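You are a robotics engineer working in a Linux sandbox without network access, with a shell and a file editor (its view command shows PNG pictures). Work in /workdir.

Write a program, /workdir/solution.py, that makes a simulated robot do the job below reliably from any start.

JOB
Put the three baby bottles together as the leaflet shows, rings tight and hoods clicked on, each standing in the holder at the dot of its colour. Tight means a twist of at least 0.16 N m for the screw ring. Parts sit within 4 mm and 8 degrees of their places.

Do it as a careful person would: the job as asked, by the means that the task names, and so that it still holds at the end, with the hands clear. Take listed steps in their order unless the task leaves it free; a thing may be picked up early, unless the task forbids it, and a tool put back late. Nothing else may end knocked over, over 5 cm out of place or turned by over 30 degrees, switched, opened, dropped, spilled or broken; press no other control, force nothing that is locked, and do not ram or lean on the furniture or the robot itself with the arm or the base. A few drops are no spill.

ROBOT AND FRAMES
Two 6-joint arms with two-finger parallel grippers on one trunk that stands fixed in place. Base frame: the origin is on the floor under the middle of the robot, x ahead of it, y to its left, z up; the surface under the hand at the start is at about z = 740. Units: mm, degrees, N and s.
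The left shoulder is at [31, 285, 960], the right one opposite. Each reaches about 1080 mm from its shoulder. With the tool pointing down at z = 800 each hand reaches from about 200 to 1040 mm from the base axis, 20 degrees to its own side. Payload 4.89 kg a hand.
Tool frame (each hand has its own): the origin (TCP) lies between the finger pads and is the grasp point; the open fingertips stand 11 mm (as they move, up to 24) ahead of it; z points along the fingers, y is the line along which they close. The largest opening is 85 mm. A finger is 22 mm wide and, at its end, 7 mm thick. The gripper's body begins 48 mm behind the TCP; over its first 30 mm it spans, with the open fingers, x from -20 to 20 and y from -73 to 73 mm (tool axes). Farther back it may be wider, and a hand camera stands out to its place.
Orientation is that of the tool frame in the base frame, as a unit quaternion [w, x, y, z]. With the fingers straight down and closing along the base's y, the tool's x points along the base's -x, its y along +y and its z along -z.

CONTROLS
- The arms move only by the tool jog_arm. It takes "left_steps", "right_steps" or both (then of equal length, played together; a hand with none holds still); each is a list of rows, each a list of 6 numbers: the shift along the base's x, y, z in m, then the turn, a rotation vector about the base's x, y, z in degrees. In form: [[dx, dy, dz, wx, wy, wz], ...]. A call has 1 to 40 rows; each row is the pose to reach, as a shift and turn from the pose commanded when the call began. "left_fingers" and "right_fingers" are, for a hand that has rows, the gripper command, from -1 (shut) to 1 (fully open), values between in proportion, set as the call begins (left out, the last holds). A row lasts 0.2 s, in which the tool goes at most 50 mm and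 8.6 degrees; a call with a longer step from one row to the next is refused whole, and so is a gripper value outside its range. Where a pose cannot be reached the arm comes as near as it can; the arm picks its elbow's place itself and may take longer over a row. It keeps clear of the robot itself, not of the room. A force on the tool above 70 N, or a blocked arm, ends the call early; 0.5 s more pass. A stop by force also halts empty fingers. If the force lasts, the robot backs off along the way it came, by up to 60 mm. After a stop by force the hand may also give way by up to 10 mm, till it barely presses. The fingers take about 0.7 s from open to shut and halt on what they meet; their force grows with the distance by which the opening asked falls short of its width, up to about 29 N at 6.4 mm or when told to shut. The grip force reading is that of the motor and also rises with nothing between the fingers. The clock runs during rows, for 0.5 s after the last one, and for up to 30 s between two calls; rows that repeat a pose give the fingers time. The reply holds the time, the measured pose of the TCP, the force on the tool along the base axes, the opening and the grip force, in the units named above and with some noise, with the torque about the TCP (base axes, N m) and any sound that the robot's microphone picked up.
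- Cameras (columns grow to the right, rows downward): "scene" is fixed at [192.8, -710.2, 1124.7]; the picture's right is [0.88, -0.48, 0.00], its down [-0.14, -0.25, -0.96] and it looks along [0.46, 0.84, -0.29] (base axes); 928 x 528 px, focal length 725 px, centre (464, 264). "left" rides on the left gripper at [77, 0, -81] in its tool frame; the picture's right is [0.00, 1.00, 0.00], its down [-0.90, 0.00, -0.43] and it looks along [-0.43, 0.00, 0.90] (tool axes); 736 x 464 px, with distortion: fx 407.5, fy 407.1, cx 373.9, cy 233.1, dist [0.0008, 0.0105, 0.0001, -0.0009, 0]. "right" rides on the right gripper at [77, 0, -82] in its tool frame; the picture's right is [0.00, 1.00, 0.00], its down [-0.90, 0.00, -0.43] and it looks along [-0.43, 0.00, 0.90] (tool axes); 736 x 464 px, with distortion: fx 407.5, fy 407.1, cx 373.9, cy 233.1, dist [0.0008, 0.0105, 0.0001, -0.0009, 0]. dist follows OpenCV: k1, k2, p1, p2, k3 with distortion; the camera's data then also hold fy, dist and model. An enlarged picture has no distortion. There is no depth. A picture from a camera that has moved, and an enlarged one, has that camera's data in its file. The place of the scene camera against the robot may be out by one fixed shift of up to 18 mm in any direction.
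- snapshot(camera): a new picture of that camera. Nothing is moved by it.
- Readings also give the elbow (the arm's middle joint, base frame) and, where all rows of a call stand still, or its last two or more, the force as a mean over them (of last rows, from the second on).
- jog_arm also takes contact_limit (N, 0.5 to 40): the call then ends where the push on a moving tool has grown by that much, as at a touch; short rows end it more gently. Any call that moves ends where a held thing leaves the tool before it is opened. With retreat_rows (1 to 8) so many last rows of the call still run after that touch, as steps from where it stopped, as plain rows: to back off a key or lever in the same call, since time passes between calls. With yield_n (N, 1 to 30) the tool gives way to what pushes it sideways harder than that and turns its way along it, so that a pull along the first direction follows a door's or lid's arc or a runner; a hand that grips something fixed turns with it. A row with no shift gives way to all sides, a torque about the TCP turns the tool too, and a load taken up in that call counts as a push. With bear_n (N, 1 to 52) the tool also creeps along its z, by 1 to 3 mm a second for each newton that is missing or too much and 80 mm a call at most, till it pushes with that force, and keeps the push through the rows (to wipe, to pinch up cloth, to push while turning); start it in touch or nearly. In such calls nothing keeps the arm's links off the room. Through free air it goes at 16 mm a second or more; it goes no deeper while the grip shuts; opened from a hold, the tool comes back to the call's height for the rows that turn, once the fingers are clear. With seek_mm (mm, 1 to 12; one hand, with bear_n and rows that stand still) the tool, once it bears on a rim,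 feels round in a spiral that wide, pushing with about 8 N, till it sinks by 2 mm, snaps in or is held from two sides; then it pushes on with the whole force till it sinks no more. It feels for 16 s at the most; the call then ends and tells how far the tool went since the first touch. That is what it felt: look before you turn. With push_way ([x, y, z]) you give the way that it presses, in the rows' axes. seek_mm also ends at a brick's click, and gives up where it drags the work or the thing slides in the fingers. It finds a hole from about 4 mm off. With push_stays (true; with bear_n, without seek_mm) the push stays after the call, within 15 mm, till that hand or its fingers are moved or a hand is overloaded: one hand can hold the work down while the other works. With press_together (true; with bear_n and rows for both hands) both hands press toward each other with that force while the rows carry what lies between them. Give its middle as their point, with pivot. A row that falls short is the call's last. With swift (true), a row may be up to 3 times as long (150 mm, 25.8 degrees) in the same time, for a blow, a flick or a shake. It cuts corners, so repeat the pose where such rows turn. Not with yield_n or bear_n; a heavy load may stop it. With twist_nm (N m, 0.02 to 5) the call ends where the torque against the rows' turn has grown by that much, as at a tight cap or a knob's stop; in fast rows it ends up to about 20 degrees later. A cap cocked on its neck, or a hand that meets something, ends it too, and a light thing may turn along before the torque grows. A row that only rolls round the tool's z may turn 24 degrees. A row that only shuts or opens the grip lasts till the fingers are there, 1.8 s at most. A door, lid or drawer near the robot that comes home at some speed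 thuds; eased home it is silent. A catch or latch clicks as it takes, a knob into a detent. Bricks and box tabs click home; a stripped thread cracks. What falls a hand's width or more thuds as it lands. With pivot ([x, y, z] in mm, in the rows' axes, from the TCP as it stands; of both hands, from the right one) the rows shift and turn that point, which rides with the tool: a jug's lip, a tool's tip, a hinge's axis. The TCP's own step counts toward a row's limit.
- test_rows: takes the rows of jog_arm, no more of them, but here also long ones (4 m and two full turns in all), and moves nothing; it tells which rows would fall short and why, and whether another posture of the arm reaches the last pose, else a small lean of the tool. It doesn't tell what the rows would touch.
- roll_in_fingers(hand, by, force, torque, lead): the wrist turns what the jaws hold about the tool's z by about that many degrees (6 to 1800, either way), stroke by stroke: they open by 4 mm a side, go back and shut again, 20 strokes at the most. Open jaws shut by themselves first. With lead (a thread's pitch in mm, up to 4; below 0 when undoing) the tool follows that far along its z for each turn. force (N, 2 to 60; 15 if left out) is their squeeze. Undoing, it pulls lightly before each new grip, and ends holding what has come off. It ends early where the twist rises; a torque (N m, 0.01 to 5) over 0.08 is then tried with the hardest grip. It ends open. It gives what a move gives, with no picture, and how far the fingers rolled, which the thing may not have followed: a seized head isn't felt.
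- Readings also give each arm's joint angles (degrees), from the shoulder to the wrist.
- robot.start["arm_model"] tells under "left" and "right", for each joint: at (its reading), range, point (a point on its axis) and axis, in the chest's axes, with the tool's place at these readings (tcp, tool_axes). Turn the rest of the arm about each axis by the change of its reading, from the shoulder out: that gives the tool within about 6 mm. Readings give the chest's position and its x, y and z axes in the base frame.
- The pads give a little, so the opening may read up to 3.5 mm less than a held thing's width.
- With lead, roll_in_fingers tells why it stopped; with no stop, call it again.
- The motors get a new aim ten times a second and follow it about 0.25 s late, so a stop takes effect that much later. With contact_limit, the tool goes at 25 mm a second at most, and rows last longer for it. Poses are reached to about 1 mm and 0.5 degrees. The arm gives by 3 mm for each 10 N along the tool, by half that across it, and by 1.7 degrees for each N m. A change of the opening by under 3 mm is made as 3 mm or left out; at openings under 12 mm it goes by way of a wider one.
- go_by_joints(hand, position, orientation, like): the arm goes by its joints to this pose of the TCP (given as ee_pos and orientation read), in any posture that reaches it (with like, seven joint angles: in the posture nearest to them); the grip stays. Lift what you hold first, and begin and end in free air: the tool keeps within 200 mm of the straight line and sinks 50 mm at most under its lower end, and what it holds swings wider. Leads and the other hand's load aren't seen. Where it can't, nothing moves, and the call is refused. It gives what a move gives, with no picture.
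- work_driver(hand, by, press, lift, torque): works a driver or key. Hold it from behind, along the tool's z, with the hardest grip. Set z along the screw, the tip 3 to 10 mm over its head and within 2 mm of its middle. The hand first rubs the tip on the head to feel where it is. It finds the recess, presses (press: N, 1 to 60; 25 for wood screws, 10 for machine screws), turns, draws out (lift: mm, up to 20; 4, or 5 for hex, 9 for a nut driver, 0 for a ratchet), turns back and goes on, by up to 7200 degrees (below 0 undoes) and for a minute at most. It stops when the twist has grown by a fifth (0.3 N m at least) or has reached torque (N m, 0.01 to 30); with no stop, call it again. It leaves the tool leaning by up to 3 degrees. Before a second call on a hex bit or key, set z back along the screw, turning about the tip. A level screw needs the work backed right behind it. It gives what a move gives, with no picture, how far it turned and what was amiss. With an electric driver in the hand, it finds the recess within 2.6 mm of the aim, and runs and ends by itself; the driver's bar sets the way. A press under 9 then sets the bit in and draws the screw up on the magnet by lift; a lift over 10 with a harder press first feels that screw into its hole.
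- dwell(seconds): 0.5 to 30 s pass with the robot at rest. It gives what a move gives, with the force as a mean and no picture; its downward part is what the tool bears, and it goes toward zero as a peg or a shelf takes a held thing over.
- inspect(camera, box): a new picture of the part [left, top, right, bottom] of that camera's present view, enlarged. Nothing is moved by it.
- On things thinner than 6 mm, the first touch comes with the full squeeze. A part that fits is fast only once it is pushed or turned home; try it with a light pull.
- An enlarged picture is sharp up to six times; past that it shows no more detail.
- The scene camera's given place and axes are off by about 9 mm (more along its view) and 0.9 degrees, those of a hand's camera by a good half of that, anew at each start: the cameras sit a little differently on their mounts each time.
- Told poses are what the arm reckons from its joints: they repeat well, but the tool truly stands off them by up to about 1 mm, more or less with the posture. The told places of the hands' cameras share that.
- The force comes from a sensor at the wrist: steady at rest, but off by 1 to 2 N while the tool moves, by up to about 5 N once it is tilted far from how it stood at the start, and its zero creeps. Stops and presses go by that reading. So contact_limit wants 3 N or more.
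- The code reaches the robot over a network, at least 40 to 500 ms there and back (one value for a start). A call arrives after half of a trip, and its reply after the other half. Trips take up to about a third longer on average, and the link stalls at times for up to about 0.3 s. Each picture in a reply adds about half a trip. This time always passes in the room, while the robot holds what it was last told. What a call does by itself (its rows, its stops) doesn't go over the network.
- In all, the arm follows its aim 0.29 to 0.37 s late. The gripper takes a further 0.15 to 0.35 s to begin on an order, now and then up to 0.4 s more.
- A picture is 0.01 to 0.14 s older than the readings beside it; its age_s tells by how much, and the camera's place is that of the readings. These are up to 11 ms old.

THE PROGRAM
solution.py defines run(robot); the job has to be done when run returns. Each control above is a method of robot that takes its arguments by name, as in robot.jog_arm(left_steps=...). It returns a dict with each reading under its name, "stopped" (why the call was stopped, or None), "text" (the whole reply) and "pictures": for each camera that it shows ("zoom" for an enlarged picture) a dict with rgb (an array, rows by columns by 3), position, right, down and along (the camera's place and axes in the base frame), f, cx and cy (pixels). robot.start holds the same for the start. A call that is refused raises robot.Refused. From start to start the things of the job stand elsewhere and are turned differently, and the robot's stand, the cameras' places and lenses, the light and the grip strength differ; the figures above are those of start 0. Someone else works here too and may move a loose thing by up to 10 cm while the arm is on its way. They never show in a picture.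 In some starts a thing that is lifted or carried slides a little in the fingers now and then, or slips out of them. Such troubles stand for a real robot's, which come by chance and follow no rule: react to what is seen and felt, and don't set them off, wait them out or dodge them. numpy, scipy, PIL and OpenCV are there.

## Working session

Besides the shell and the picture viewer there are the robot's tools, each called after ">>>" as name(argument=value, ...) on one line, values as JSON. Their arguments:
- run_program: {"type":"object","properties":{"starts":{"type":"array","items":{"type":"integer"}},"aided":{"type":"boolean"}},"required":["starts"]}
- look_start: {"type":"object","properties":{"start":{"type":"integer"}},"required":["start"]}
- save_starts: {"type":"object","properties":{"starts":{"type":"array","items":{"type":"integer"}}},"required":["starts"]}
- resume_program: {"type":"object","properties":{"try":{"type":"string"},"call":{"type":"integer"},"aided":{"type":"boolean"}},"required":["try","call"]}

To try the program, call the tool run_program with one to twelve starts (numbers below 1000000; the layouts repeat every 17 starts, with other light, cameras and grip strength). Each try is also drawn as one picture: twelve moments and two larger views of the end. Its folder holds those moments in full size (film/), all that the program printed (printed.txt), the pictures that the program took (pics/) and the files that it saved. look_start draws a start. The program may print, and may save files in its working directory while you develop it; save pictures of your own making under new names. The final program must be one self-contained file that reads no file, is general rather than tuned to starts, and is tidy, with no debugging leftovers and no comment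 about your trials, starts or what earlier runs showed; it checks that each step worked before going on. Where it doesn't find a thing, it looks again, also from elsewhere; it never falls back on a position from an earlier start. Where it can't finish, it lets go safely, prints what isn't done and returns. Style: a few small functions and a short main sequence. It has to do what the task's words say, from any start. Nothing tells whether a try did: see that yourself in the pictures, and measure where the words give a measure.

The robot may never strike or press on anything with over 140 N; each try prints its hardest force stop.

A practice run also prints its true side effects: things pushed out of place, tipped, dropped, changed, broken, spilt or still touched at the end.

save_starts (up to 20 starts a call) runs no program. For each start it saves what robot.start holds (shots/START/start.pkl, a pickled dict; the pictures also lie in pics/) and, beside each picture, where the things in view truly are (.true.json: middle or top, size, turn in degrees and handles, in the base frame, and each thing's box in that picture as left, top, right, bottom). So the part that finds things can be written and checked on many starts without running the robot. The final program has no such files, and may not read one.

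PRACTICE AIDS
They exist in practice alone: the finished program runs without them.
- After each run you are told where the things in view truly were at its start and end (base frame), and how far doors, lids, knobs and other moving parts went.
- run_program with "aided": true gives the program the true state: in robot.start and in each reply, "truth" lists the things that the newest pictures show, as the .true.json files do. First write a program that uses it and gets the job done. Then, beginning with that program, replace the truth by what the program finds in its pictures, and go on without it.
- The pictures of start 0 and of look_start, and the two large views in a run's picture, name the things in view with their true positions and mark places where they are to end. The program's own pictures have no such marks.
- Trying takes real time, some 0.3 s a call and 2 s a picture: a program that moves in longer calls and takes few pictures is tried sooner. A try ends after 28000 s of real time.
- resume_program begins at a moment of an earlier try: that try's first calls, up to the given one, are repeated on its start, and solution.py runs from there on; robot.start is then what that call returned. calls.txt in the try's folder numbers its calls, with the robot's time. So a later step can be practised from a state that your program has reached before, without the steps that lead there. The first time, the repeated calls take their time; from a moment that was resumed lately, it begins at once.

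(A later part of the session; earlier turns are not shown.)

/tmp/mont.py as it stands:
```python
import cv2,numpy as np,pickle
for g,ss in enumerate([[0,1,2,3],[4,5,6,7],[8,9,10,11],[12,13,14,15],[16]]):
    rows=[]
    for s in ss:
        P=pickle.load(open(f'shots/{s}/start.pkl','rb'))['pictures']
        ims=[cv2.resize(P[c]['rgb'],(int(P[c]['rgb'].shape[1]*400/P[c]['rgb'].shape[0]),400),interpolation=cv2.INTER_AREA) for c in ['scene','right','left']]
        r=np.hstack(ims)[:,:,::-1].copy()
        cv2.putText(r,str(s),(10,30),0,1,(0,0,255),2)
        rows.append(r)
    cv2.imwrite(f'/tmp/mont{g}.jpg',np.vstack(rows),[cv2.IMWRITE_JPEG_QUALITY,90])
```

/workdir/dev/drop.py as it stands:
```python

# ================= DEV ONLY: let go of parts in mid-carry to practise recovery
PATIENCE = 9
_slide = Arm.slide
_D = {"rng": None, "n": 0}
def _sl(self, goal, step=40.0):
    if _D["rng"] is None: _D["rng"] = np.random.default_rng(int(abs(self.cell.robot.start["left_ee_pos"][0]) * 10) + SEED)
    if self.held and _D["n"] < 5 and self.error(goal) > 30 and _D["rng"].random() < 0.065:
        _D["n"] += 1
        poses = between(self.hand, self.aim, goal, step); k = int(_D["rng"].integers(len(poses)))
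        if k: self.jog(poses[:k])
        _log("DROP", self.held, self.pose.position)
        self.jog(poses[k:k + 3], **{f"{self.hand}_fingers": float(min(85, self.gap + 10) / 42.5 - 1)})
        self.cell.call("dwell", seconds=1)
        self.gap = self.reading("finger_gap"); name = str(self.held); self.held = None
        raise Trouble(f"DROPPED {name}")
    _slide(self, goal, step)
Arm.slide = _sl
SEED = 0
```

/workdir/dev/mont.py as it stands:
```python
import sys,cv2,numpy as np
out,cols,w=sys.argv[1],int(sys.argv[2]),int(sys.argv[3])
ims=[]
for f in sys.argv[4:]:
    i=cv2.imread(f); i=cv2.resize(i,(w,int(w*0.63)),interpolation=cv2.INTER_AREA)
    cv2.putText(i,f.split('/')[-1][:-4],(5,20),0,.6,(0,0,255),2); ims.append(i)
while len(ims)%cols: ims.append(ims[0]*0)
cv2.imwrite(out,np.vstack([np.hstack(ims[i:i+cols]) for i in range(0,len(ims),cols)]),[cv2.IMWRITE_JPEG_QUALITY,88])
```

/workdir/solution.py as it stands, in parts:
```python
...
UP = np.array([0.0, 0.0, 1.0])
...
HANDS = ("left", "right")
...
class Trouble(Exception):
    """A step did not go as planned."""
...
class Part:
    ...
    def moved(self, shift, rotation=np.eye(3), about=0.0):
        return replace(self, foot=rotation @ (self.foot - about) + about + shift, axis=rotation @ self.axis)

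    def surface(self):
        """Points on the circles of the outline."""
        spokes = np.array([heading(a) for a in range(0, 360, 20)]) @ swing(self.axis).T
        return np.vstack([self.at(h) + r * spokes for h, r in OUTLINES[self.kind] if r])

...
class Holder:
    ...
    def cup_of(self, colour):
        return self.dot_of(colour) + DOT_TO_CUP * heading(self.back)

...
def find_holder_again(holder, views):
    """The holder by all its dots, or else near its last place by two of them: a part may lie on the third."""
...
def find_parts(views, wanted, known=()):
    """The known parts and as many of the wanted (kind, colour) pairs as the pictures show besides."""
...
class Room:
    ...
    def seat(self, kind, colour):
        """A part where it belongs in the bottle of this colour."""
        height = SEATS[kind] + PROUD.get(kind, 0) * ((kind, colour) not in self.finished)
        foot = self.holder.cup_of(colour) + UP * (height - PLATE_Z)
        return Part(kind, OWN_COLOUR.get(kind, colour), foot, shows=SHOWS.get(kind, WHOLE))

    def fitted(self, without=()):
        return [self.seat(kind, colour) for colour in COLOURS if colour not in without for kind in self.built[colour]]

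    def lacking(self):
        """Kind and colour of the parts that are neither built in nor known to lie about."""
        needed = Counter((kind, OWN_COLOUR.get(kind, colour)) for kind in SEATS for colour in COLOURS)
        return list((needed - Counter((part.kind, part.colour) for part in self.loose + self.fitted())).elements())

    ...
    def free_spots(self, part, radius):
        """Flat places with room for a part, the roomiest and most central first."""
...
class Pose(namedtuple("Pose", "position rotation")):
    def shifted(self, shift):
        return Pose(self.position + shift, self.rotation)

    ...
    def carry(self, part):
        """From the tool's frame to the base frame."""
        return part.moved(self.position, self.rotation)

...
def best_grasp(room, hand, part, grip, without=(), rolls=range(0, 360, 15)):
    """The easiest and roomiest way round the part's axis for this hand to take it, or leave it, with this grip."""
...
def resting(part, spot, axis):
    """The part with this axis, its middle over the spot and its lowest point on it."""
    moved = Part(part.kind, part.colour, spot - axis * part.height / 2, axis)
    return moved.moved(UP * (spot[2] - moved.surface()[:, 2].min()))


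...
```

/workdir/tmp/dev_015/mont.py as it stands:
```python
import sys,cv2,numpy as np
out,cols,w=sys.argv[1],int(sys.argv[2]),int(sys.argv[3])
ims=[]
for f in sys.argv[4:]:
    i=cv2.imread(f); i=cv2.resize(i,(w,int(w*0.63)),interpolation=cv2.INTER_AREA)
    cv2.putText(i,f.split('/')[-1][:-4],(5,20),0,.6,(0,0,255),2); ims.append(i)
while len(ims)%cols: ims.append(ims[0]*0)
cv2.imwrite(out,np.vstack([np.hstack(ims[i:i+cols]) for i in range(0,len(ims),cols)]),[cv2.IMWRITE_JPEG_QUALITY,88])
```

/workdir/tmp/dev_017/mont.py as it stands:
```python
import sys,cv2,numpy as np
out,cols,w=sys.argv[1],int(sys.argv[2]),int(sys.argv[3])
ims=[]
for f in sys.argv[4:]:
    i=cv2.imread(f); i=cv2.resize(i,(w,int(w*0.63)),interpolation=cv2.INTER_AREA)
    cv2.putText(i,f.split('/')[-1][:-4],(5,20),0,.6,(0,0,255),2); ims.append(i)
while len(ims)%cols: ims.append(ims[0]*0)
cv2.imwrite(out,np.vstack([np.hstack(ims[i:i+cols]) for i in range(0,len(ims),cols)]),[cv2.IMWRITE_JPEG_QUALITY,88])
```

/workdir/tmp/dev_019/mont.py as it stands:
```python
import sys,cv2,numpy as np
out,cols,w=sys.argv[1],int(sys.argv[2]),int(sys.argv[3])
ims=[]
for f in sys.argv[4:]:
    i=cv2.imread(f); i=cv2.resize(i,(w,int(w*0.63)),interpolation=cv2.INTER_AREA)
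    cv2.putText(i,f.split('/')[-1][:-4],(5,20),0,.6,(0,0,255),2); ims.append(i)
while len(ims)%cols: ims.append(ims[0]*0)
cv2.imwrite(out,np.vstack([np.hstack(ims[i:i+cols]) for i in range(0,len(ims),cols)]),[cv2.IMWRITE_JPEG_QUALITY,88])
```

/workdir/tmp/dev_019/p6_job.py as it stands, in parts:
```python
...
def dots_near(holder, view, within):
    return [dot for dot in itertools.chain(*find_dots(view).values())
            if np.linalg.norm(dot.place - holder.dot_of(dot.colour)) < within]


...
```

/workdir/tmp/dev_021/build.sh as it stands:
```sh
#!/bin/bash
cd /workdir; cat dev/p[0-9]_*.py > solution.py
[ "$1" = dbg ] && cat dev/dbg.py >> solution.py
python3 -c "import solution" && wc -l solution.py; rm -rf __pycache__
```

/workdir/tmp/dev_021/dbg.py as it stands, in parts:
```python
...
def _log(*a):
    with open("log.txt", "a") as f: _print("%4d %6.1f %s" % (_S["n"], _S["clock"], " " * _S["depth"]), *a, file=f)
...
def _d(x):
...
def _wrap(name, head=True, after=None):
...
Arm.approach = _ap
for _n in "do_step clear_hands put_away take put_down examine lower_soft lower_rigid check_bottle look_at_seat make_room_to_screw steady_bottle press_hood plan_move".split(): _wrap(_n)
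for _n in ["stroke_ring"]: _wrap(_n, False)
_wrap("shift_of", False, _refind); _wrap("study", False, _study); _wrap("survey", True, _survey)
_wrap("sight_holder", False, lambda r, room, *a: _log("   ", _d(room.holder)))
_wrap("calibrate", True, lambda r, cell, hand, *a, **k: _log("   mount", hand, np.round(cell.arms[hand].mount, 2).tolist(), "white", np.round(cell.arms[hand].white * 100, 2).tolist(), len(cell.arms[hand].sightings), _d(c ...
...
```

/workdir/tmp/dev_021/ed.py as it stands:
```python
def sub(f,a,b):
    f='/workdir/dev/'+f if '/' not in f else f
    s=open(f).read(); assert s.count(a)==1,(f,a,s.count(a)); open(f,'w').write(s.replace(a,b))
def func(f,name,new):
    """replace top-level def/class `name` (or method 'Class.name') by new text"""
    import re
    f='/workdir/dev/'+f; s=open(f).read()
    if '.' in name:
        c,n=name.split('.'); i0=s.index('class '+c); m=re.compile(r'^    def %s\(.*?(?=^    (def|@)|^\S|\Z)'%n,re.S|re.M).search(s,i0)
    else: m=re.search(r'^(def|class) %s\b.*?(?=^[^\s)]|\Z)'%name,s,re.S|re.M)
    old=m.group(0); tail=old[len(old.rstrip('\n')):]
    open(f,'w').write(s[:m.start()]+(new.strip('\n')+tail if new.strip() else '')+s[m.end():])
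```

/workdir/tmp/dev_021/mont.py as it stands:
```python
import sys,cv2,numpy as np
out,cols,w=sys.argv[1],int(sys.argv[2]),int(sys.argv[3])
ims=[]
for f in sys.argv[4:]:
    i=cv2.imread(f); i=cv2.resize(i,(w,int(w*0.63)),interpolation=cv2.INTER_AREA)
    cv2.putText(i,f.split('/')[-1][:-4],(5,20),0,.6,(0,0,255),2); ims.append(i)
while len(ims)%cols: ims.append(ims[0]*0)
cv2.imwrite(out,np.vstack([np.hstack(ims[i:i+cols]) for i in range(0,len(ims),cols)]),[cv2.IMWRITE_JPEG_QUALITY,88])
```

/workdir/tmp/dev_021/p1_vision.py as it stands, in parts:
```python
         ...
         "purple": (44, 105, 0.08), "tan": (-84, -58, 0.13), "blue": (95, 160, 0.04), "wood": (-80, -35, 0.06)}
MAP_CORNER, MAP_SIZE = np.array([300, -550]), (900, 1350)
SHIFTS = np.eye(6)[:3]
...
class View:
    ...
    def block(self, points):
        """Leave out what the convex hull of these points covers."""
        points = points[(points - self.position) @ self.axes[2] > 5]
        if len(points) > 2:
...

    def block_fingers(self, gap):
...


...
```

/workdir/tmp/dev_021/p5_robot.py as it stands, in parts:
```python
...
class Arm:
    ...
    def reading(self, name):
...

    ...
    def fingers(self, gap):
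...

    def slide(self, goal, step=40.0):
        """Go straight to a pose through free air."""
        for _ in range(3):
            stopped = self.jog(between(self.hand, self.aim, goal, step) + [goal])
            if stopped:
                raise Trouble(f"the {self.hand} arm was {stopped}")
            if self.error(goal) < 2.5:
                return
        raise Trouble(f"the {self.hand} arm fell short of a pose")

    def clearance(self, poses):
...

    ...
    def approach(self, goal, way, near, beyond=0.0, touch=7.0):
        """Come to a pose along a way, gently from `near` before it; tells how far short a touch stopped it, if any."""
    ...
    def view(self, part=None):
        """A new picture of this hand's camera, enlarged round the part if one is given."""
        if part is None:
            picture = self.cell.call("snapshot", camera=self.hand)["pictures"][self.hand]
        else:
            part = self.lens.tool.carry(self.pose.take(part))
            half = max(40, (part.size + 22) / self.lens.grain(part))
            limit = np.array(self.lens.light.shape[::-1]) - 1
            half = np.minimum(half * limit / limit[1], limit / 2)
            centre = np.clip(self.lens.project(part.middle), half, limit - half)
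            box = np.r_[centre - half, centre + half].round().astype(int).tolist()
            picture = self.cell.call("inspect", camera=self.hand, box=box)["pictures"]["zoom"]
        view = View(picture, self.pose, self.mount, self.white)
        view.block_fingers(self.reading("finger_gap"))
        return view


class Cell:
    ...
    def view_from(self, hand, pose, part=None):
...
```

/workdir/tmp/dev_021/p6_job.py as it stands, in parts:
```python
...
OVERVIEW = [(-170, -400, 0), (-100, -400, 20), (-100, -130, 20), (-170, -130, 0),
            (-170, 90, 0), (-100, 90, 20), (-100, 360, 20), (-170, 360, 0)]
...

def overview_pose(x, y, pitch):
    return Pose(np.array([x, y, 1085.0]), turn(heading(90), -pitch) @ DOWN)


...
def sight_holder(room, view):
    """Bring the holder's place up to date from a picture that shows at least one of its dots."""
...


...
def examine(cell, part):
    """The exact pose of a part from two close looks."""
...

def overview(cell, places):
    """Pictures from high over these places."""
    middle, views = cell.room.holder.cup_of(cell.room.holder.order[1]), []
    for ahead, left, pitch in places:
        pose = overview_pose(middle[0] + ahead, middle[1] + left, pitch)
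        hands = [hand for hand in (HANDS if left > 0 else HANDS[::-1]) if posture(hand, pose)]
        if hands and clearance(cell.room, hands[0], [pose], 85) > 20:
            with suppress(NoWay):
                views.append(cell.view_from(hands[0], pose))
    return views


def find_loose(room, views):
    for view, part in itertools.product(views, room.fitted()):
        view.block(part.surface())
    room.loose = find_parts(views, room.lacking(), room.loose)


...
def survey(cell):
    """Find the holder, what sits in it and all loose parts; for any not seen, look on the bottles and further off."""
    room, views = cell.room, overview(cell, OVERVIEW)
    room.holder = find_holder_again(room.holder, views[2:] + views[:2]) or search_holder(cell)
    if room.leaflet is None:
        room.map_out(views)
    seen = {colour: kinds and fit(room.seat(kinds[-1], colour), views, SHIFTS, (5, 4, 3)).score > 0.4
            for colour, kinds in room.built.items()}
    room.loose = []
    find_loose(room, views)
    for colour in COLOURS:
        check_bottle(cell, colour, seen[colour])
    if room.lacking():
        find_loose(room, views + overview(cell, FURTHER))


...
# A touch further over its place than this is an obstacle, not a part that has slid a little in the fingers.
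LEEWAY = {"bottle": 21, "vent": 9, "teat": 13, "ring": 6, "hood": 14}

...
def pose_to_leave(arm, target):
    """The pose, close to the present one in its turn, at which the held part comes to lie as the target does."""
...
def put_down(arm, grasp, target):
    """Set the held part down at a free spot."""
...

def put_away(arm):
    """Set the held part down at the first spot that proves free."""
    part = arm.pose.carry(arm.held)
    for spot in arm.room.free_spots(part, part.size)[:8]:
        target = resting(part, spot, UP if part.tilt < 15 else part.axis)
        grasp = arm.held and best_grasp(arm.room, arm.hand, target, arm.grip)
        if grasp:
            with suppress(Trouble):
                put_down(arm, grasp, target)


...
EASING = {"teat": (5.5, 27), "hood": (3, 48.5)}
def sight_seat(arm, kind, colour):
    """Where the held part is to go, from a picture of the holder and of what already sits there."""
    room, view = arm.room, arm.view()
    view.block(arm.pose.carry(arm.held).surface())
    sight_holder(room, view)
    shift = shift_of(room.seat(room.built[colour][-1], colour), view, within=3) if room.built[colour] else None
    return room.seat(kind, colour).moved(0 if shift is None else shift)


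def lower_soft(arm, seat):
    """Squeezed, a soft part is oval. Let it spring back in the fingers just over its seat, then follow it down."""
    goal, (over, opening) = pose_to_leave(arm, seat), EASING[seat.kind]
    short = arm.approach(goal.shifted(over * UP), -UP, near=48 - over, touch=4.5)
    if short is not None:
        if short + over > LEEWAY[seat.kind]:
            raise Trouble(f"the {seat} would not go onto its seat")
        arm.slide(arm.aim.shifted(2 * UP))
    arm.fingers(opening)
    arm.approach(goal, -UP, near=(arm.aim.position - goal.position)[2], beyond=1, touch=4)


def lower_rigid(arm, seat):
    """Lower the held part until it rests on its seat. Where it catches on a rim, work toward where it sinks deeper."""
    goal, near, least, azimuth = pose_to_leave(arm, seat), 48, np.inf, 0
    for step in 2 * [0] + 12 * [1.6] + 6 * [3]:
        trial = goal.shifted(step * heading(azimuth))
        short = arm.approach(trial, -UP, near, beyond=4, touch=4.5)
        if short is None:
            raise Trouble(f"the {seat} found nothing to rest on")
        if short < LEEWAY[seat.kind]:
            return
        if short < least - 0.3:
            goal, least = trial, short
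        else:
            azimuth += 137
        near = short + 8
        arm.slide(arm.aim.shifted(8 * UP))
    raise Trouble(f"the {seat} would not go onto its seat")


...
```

```bash
cd /workdir; cd runs/022_start152/pics; ls | grep png | tr '\n' ' ' | cut -c1-900; cd /workdir; python3 dev/mont.py tmp/m.jpg 3 420 runs/022_start152/pics/{200_right,253_left,256_left,259_left,247_right}.png runs/022_start152/film/*4.*g 2>&1 | tail -1; ls runs/022_start152/film
```

```text
000_left.png 000_right.png 000_scene.png 006_right.png 010_right.png 013_right.png 017_right.png 020_right.png 024_right.png 027_right.png 034_left.png 037_left.png 041_left.png 044_left.png 048_left.png 051_left.png 057_right.png 061_right.png 064_right.png 068_right.png 074_left.png 078_left.png 081_left.png 085_left.png 089_left.png 094_left.png 098_left.png 1018_zoom.png 1021_zoom.png 1024_zoom.png 1035_right.png 103_left.png 1047_right.png 1050_right.png 1053_right.png 1056_right.png 1061_left.png 1064_left.png 1067_left.png 1070_left.png 1074_zoom.png 1077_zoom.png 1081_zoom.png 1084_zoom.png 1087_left.png 1090_left.png 1093_left.png 1096_left.png 1101_right.png 1104_right.png 1107_right.png 110_right.png 1110_right.png 1115_zoom.png 1118_zoom.png 1121_zoom.png 1131_left.png 1143_right.png 1146_right.png 1149_right.png 1152_right.png 1158_left.png 115_right.png 1161_left.png 1164_l

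00_0s.png
01_52s.png
02_140s.png
03_230s.png
04_361s.png
05_701s.png
06_863s.png
07_1192s.png
08_1466s.png
09_1806s.png
10_2462s.png
11_2684s.png
```

View /workdir/tmp/m.jpg

```text
The path /workdir/tmp/m.jpg does not exist. Please provide a valid path.
```

```bash
cd /workdir; P=runs/022_start152/pics; ls $P | grep "png" | grep -v zoom | awk -F_ '$1+0>=200 && $1+0<=300' | sort -n | tr '\n' ' '; python3 dev/mont.py tmp/m.jpg 3 420 $(ls $P | grep "_left.png" | awk -F_ '$1+0>=220 && $1+0<=300' | sort -n | head -8 | sed "s#^#$P/#") runs/022_start152/film/04_361s.png
```

```text
200_right.png 237_right.png 240_right.png 243_right.png 247_right.png 253_left.png 256_left.png 259_left.png 263_left.png 273_left.png 276_left.png 279_left.png 282_left.png 287_right.png 291_right.png 294_right.png 297_right.png 
```

View /workdir/tmp/m.jpg

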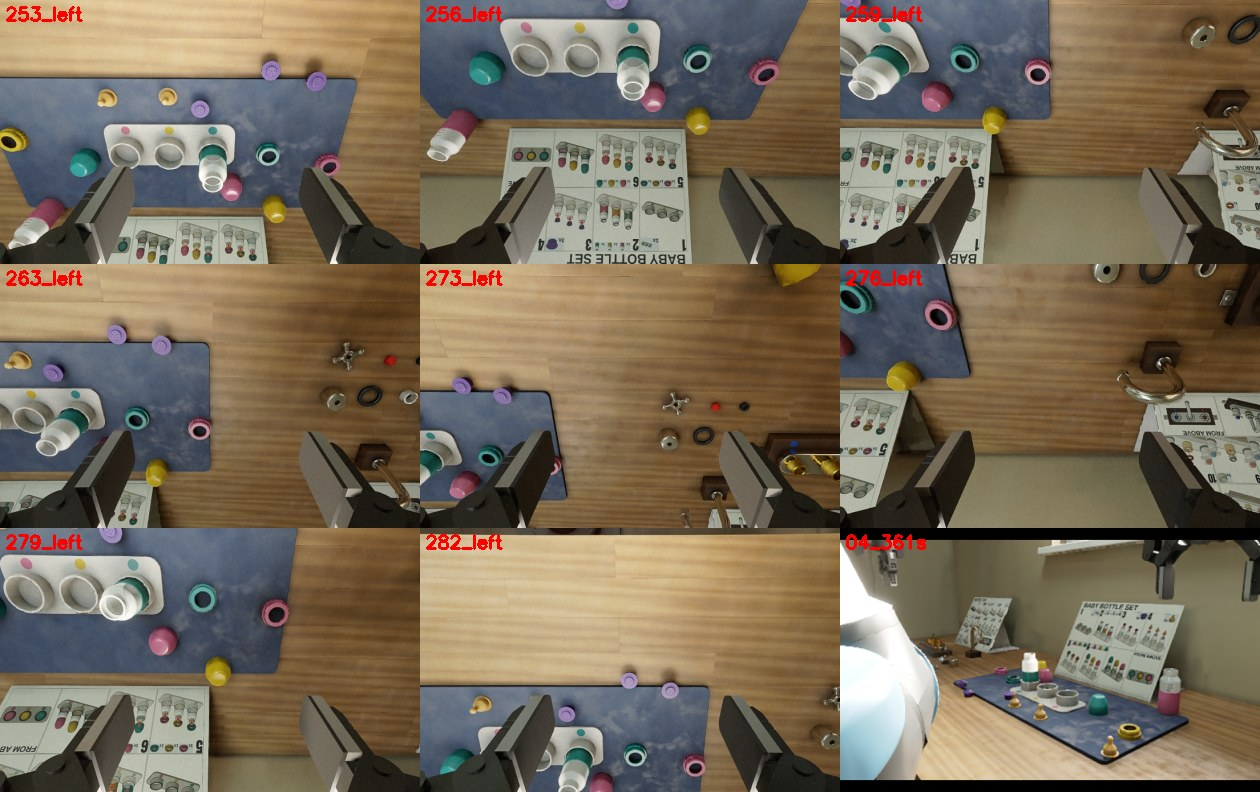

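```bash
cd /workdir; L=runs/022_start141/log.txt; grep -n "70 N" $L | cut -c1-60; n=$(grep -n "70 N" $L | head -1 | cut -d: -f1); sed -n "$((n-9)),$((n+3))p" $L | cut -c1-200; echo; grep -n "H\[" $L | awk '{print $1,$2,$4,$5,$6,$7,$8}' | tr '\n' ';' | cut -c1-1100; echo; n=$(grep -n "found nothing" $L | head -1 | cut -d: -f1); sed -n "$((n-7)),$((n+1))p" $L | cut -c1-180; echo; python3 dev/t_sum.py 022_start140 | grep -A2 "ring pink" | cut -c1-420
```

```text
2: 23 mount right [-1.28, -4.06, 7.97,;4: 43 mount left [3.62, 4.56, 1.56,;9: 71 H[686.6 139.3 756. ] 0.09;27: 86 mount left [3.66, 4.22, 1.55,;29: 104 mount right [-1.67, -4.13, 7.78,;39: 126 H[686.6 138.9 756. ] -0.03;83: 203 H[686.8 138.6 756. ] -0.07;106: 260 H[685.9 139.3 756. ] 0.27;130: 281 H[685.6 139.1 756. ] 0.12;159: 345 H[686.1 139.3 756. ] 0.32;182: 364 H[686.9 138.9 756. ] 0.08;206: 417 H[686.1 138.9 756. ] 0.30;236: 463 H[686.1 138.9 756. ] 0.29;258: 482 H[687. 138.5 756. ] 0.02;287: 536 H[687.2 138.7 756. ] 0.04;304: 577 H[686.5 139.2 756. ] 0.27;342: 627 H[687. 138.6 756. ] 0.08;357: 653 H[687. 138.7 756. ] 0.06;373: 683 H[685.7 139.4 756. ] 0.21;403: 739 H[685.6 139.2 756. ] 0.23;419: 770 H[686.9 138.7 756. ] 0.05;473: 876 H[686.3 138.5 756. ] 0.21;509: 967 H[673.6 54.8 756. ] -10.00;542:1014 1721.0 54.5 756. ] -10.08 ;558:1045 1769.2 54.6 756. ] -10.06 ;587:1098 1869.2 54.6 756. ] -10.09 ;603:1128 1920.2 55.1 756. ] -9.89 ;643:1207 2074.8 53.1 756. ] -10.14 ;683:1286 2235.5 51.3 756. ] -9.73 ;705:1327 2304.1 50.5 756. ] -9.95 ;727:1366 2367.6 50.1 756. ] -9.94 ;

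 869 1465.8      approach right [801.1 -28.3 773.3] short None off [ 0.3  0.1 -0.1] F [-0.8 -0.5  0.2]
 870 1467.9      fingers right 0 -> 48.3 31.4 F [-0.8 -0.7  0.3]
 872 1470.7   = take right 
 876 1475.0       H[686.3 138.5 756. ] 0.21
 876 1475.0     seen <teat [686.6 137.7 868. ] t0 s0.84 [err [ 0.6 -0.3  0. ] true tilt 0]> snug 0.67 shift [ 0.3 -0.8  0. ] 
 876 1475.0   lower_rigid right <yellow ring [686.6 137.7 861. ] t0 s0.00 [err [  0.6 -87.3   5. ] true tilt 0]>
 878 1481.1      approach right [686.8 137.7 884.1] short None off [-0.6  0.4 -4.4] F [-0.2 -0.2 -1.1]
 878 1481.1    !! lower_rigid the yellow ring found nothing to rest on
 878 1481.1   !! do_step the yellow ring found nothing to rest on

 974 ring pink     S(t1/0 .94/.65) r(.90/.67 e1.1,-0. d0.6) t(.88/.52 e0.7,1.1 d1.0) T9.6 T6.3 T9.5 T9.1 T9.6 T9.4 T8.2 T9.8 T9.6 T9.3 T9.7 T9.3 T9.4 T9.5 T9.2 T9.3 T9.3 T9.2 T9.6 T9.4 
   ## 1055 1812.2  The pink bottle, at its ring: the pink ring would not go onto its seat; looking again. T-0.1 
1095 ring pink     S(t0/0 .92/.67) r(.93/.65 e1.1,-0. d0.5) t(.92/.48 e0.8,0.8 d1.3) T9.4 T3.9 r(.99/.55 e0.5,0.5 d1.3) b(.87/.74 e0.5,1.6 d1.0) g50.9 r(.98/.57 e0.2,-1.1 d1.7) r r r r r r82/0.26 r2/0.23 
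1177 hood teal     S(t1/0 1/.92) h(1/.90 e1.,-0.4 d0.3) g44.2 r(.90/.45 e1.2,-0.8 d1.2) T3.4 h(.87/.58 e1.,-0.6 d0.3) g0.0 T-1.0 SNAP 
1218 hood yellow   S(t0/0 .91/.74) h(.97/.69 e0.4,-0.2 d0.4) g45.4 r(.98/.51 e0.5,1.5 d0.5) h(.95/.69 e1.1,-0.2 d0.9) g0.0 T-0.7 SNAP sed: invalid option -- '9'
Usage: sed [OPTION]... {script-only-if-no-other-script} [input-file]...

  -n, --quiet, --silent
                 suppress automatic printing of pattern space
      --debug
                 annotate program execution
  -e script, --expression=script
                 add the script to the commands to be executed
  -f script-file, --file=script-file
                 add the contents of script-file to the commands to be executed
  --follow-symlinks
                 follow symlinks when processing in place
  -i[SUFFIX], --in-place[=SUFFIX]
                 edit files in place (makes backup if SUFFIX supplied)
  -l N, --line-length=N
                 specify the desired line-wrap length for the 'l' command
  --posix
                 disable all GNU extensions.
  -E, -r, --regexp-extended
                 use extended regular expressions in the script
                 (for portability use POSIX -E).
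  -s, --separate
                 consider files as separate rather than as a single,
                 continuous long stream.
      --sandbox
                 operate in sandbox mode (disable e/r/w commands).
  -u, --unbuffered
                 load minimal amounts of data from the input files and flush
                 the output buffers more often
  -z, --null-data
                 separate lines by NUL characters
      --help     display this help and exit
      --version  output version information and exit

If no -e, --expression, -f, or --file option is given, then the first
non-option argument is taken as the sed script to interpret.  All
remaining arguments are names of input files; if no input files are
specified, then the standard input is read.

GNU sed home page: <https://www.gnu.org/software/sed/>.
General help using GNU software: <https://www.gnu.org/gethelp/>.
```

```bash
cd /workdir; L=runs/022_start141/log.txt; sed -n '476,530p' $L | grep -v "hood\|check_b" | cut -c1-175; grep -i "force" runs/022_start141/calls.txt | head -3 | cut -c1-200; head -3 runs/022_start141/calls.txt | cut -c1-200
```

```text
 878 1481.1      approach right [686.8 137.7 884.1] short None off [-0.6  0.4 -4.4] F [-0.2 -0.2 -1.1]
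 878 1481.1    !! lower_rigid the yellow ring found nothing to rest on
 878 1481.1   !! do_step the yellow ring found nothing to rest on
 878 1481.1  The yellow bottle, at its ring: the yellow ring found nothing to rest on; looking again.
 878 1481.1  clear_hands 
 878 1481.1   put_away right
 878 1481.1    put_down right <right h6 lean0 op68 m3 tilt0> <yellow ring [802.  72. 750.] t0 s0.00 [err [ 116.  -66. -111.] true tilt 0]>
 883 1489.2       * stopped in row 2 (right hand): the force on the tool passed its limit at 82 N (the readings are from after the [] [804.6  76.3 858.5] F [ 0.7 -2.2  5.1]
 883 1489.2     !! put_down the right arm was stopped in row 2 (right hand): the force on the tool passed its limit at 82 N (the readings are from after the stop); the command
 883 1489.2    put_down right <right h6 lean0 op68 m9 tilt0> <yellow ring [802. -28. 750.] t0 s0.00 [err [  -3. -104. -106.] true tilt 19]>
 884 1490.9       *  ['heard: thud'] [720.9  20.8 901.2] F [-1.1 -0.5 -0.3]
 888 1499.0       * stopped in row 16 (right hand): the force on the tool changed by as much as was asked; the commanded pose now  [] [802.  -27.7 772.1] F [-0.9  0.2  1. ]
 888 1499.0       approach right [802.2 -27.9 773.1] short -1.00 off [-0.2  0.2 -1. ] F [-0.9  0.2  1. ]
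 891 1503.3    = put_down <yellow ring [802. -28. 750.] t0 s0.00 [err [ 3. -1.  0.] true tilt 0]> 
 894 1509.4  survey 
 922 1541.5    look_at_seat  teat yellow
 922 1541.5     examine  <teat [673.6  54.8 868. ] t0 s0.00 [err [14.6 83.8  0. ] true tilt 0]>
 929 1557.2        study <teat [663.2  56.5 883.5] t114 s0.22 [err [ 9.1 69.7 -9.7] true tilt 0]> snug 0.17
 929 1557.2      !! examine the teat is not where it was
 929 1557.2    = look_at_seat False cpu 2.8
 929 1557.2    look_at_seat  vent yellow
 929 1557.2     examine  <vent [673.6  54.8 852. ] t0 s0.00 [err [14.6 83.8  0. ] true tilt 0]>
 935 1572.7        study <vent [659.9  49.7 861.5] t48 s0.04 [err [ 6.4 83.8  6.1] true tilt 0]> snug 0.20
 935 1572.7      !! examine the vent is not where it was
 935 1572.7    = look_at_seat False 
 935 1572.7    look_at_seat  bottle yellow
 935 1572.7     examine  <yellow bottle [673.6  54.8 756. ] t0 s0.00 [err [15.6 83.8  0. ] true tilt 0]>
 941 1587.3        study <yellow bottle [669.6   3.  806.8] t94 s0.12 [err [-13.1 -82.4  -8.1] true tilt 0]> snug 0.11
 941 1587.3      !! examine the yellow bottle is not where it was
 941 1587.3    = look_at_seat False cpu 3.2
 967 1624.2  H[673.6  54.8 756. ] -10.00 [[664.0, 58.0, 767.0]] leaflet [887. 141. 740.]
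 967 1624.2      <pink ring [677.  480.7 750.6] t4 s0.94 [err [ 1.4 -1.   0.6] true tilt 0]>
 967 1624.2      <yellow ring [798.9 -27.9 752.2] t3 s0.91 [err [ 0.3 -1.   2.2] true tilt 0]>
 967 1624.2      <vent [870.7 143.  741. ] t4 s0.96 [err [-0.  -0.8  1. ] true tilt 0]>
 967 1624.2      <yellow bottle [724.1  11.3 777.4] t89 s0.84 [err [-0.1 -1.3  2.3] true tilt 90]>
 967 1624.2      <teat [866.4  31.8 756.2] t94 s0.68 [err [ 0.4  0.3 -1.1] true tilt 92]>
 967 1624.2  built {'teal': ['bottle', 'vent', 'teat', 'ring'], 'yellow': [], 'pink': ['bottle', 'vent', 'teat']}
 967 1624.2  do_step  bottle yellow
 967 1624.2   examine  <yellow bottle [724.1  11.3 777.4] t89 s0.84 [err [-0.1 -1.3  2.3] true tilt 90]>
 975 1647.1      study <yellow bottle [726.3  11.7 775.3] t88 s0.80 [err [ 1.7 -0.3  1.2] true tilt 90]> snug 0.48
 975 1647.1   = examine <yellow bottle [726.3  11.7 775.3] t88 s0.80 [err [ 1.7 -0.3  1.2] true tilt 90]> 
 975 1647.1   plan_move  <yellow bottle [726.3  11.7 775.3] t88 s0.80 [err [ 1.7 -0.3  1.2] true tilt 90]> 
 975 1647.1   = plan_move (<left h108 lean-65 op50 m6 tilt27> <left h108 lean-65 op50 m1 tilt65> <yellow bottle [702. 272. 750.] t0 s0.00 [err [ 14. 132.  -6.] true tilt 0]>) 
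 975 1647.1   take  <yellow bottle [726.3  11.7 775.3] t88 s0.80 [err [ 1.7 -0.3  1.2] true tilt 90]> <left h108 lean-65 op50 m6 tilt27>
 978 1653.7      seen <yellow bottle [726.4  12.  775.3] t88 s0.63 [err [1.8 0.  1.2] true tilt 90]> snug 0.55 shift [0.1 0.3 0. ] 
 981 1661.8      approach left [819.1  80.6 795.6] short None off [ 0.6 -0.1 -0.4] F [-2.7 -1.  -1.5]
 982 1663.3      fingers left 0 -> 33.2 31.5 F [-2.4 -0.9 -1.5]
 984 1666.0   = take left 
 984 1666.0   put_down left <left h108 lean-65 op50 m1 tilt65> <yellow bottle [702. 272. 750.] t0 s0.00 [err [ 14. 132.  -6.] true tilt 0]>
1 2.3 s jog_arm
2 3.4 s jog_arm
3 5.9 s jog_arm
```

```bash
cd /workdir; cat > /tmp/e3.py <<'E'
import sys; sys.path.insert(0,'dev')
from ed import *
sub('p1_vision.py','MAP_CORNER, MAP_SIZE = np.array([300, -550]), (900, 1350)','MAP_CORNER, MAP_SIZE = np.array([180, -550]), (1020, 1350)')
sub('p5_robot.py','''        """Go straight to a pose through free air."""
        for _ in range(3):
''','''        """Go straight to a pose through free air; slowly with a load, so that it does not roll far if it slips."""
        step = min(step, 16) if self.held else step
        for _ in range(3):
''')
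sub('p5_robot.py','''        view.block_fingers(self.reading("finger_gap"))
''','''        view.block_fingers(self.reading("finger_gap"))
        if self.held:
            view.block(self.pose.carry(self.held).surface())
''')
func('p6_job.py','overview','''
def overview(cell, places):
    """Pictures from high over these places, taken by empty hands."""
    middle, views = cell.room.holder.cup_of(cell.room.holder.order[1]), []
    for ahead, left, pitch in places:
        pose = overview_pose(middle[0] + ahead, middle[1] + left, pitch)
        hands = [hand for hand in (HANDS if left > 0 else HANDS[::-1])
                 if not cell.arms[hand].held and clearance(cell.room, hand, [pose], 85) > 20]
        if hands:
            with suppress(NoWay):
                views.append(cell.view_from(hands[0], pose))
    return views
''')
func('p6_job.py','find_loose','''
def find_loose(cell, views):
    """Add the loose parts that these pictures show. One seen but faintly counts only after a close look."""
    room = cell.room
    for view, part in itertools.product(views, room.fitted()):
        view.block(part.surface())
    room.loose = find_parts(views, room.lacking(), room.loose)
    for part in [part for part in room.loose if part.score < 0.58]:
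        try:
            examine(cell, part)
        except Trouble:
            room.loose.remove(part)
''')
sub('p6_job.py','    find_loose(room, views)\n','    find_loose(cell, views)\n')
sub('p6_job.py','find_loose(room, views + overview','find_loose(cell, views + overview')
func('p6_job.py','put_away','''
def put_away(cell, arm):
    """Set the held part down at the first spot that proves free, after a look whether the holder has been moved."""
    room, part = cell.room, arm.pose.carry(arm.held)
    room.holder = find_holder_again(room.holder, overview(cell, OVERVIEW[2:6])) or room.holder
    for spot in room.free_spots(part, part.size)[:8]:
        target = resting(part, spot, UP if part.tilt < 15 else part.axis)
        grasp = arm.held and best_grasp(room, arm.hand, target, arm.grip)
        if grasp:
            with suppress(Trouble):
                put_down(arm, grasp, target)
''')
sub('p6_job.py','            put_away(arm)','            put_away(cell, arm)')
sub('p6_job.py','"ring": 6, "hood": 14}','"ring": 7, "hood": 14}')
sub('p6_job.py','''    view.block(arm.pose.carry(arm.held).surface())
''','')
func('p6_job.py','lower_soft','''
def lower_soft(arm, seat):
    """Squeezed, a soft part is oval. Let it spring back in the fingers just over its seat, then follow it down."""
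    goal, (over, opening) = pose_to_leave(arm, seat), EASING[seat.kind]
    short = arm.approach(goal.shifted(over * UP), -UP, near=48 - over, touch=4.5)
    if short is not None:
        if short + over > LEEWAY[seat.kind]:
            raise Trouble(f"the {seat} would not go onto its seat")
        arm.slide(arm.aim.shifted(2 * UP))
    sight_holder(arm.room, arm.view())
    arm.fingers(opening)
    arm.approach(goal, -UP, near=(arm.aim.position - goal.position)[2], beyond=1, touch=4)
''')
sub('p6_job.py','2 * [0] + 12 * [1.6] + 6 * [3]','2 * [0] + 5 * [1.6, 1.6, 0.7] + 5 * [3]')
sub('p6_job.py','''        if short < LEEWAY[seat.kind]:
            return
''','''        if short < LEEWAY[seat.kind]:
            sight_holder(arm.room, arm.view())
            return
''')
sub('dbg.py','''_wrap("sight_holder", False, lambda r, room, *a: _log("   ", _d(room.holder)))''','''_wrap("sight_holder", False, lambda r, room, view: _log("   ", _d(room.holder), "dots", len(dots_near(room.holder, view, 10))))''')
E
python3 /tmp/e3.py && dev/build.sh dbg; sed -i 's/^SEED = 0/SEED = 1/; s/< 0.065/< 0.05/' dev/drop.py; cat dev/drop.py >> solution.py
```

```text
1751 solution.py
```

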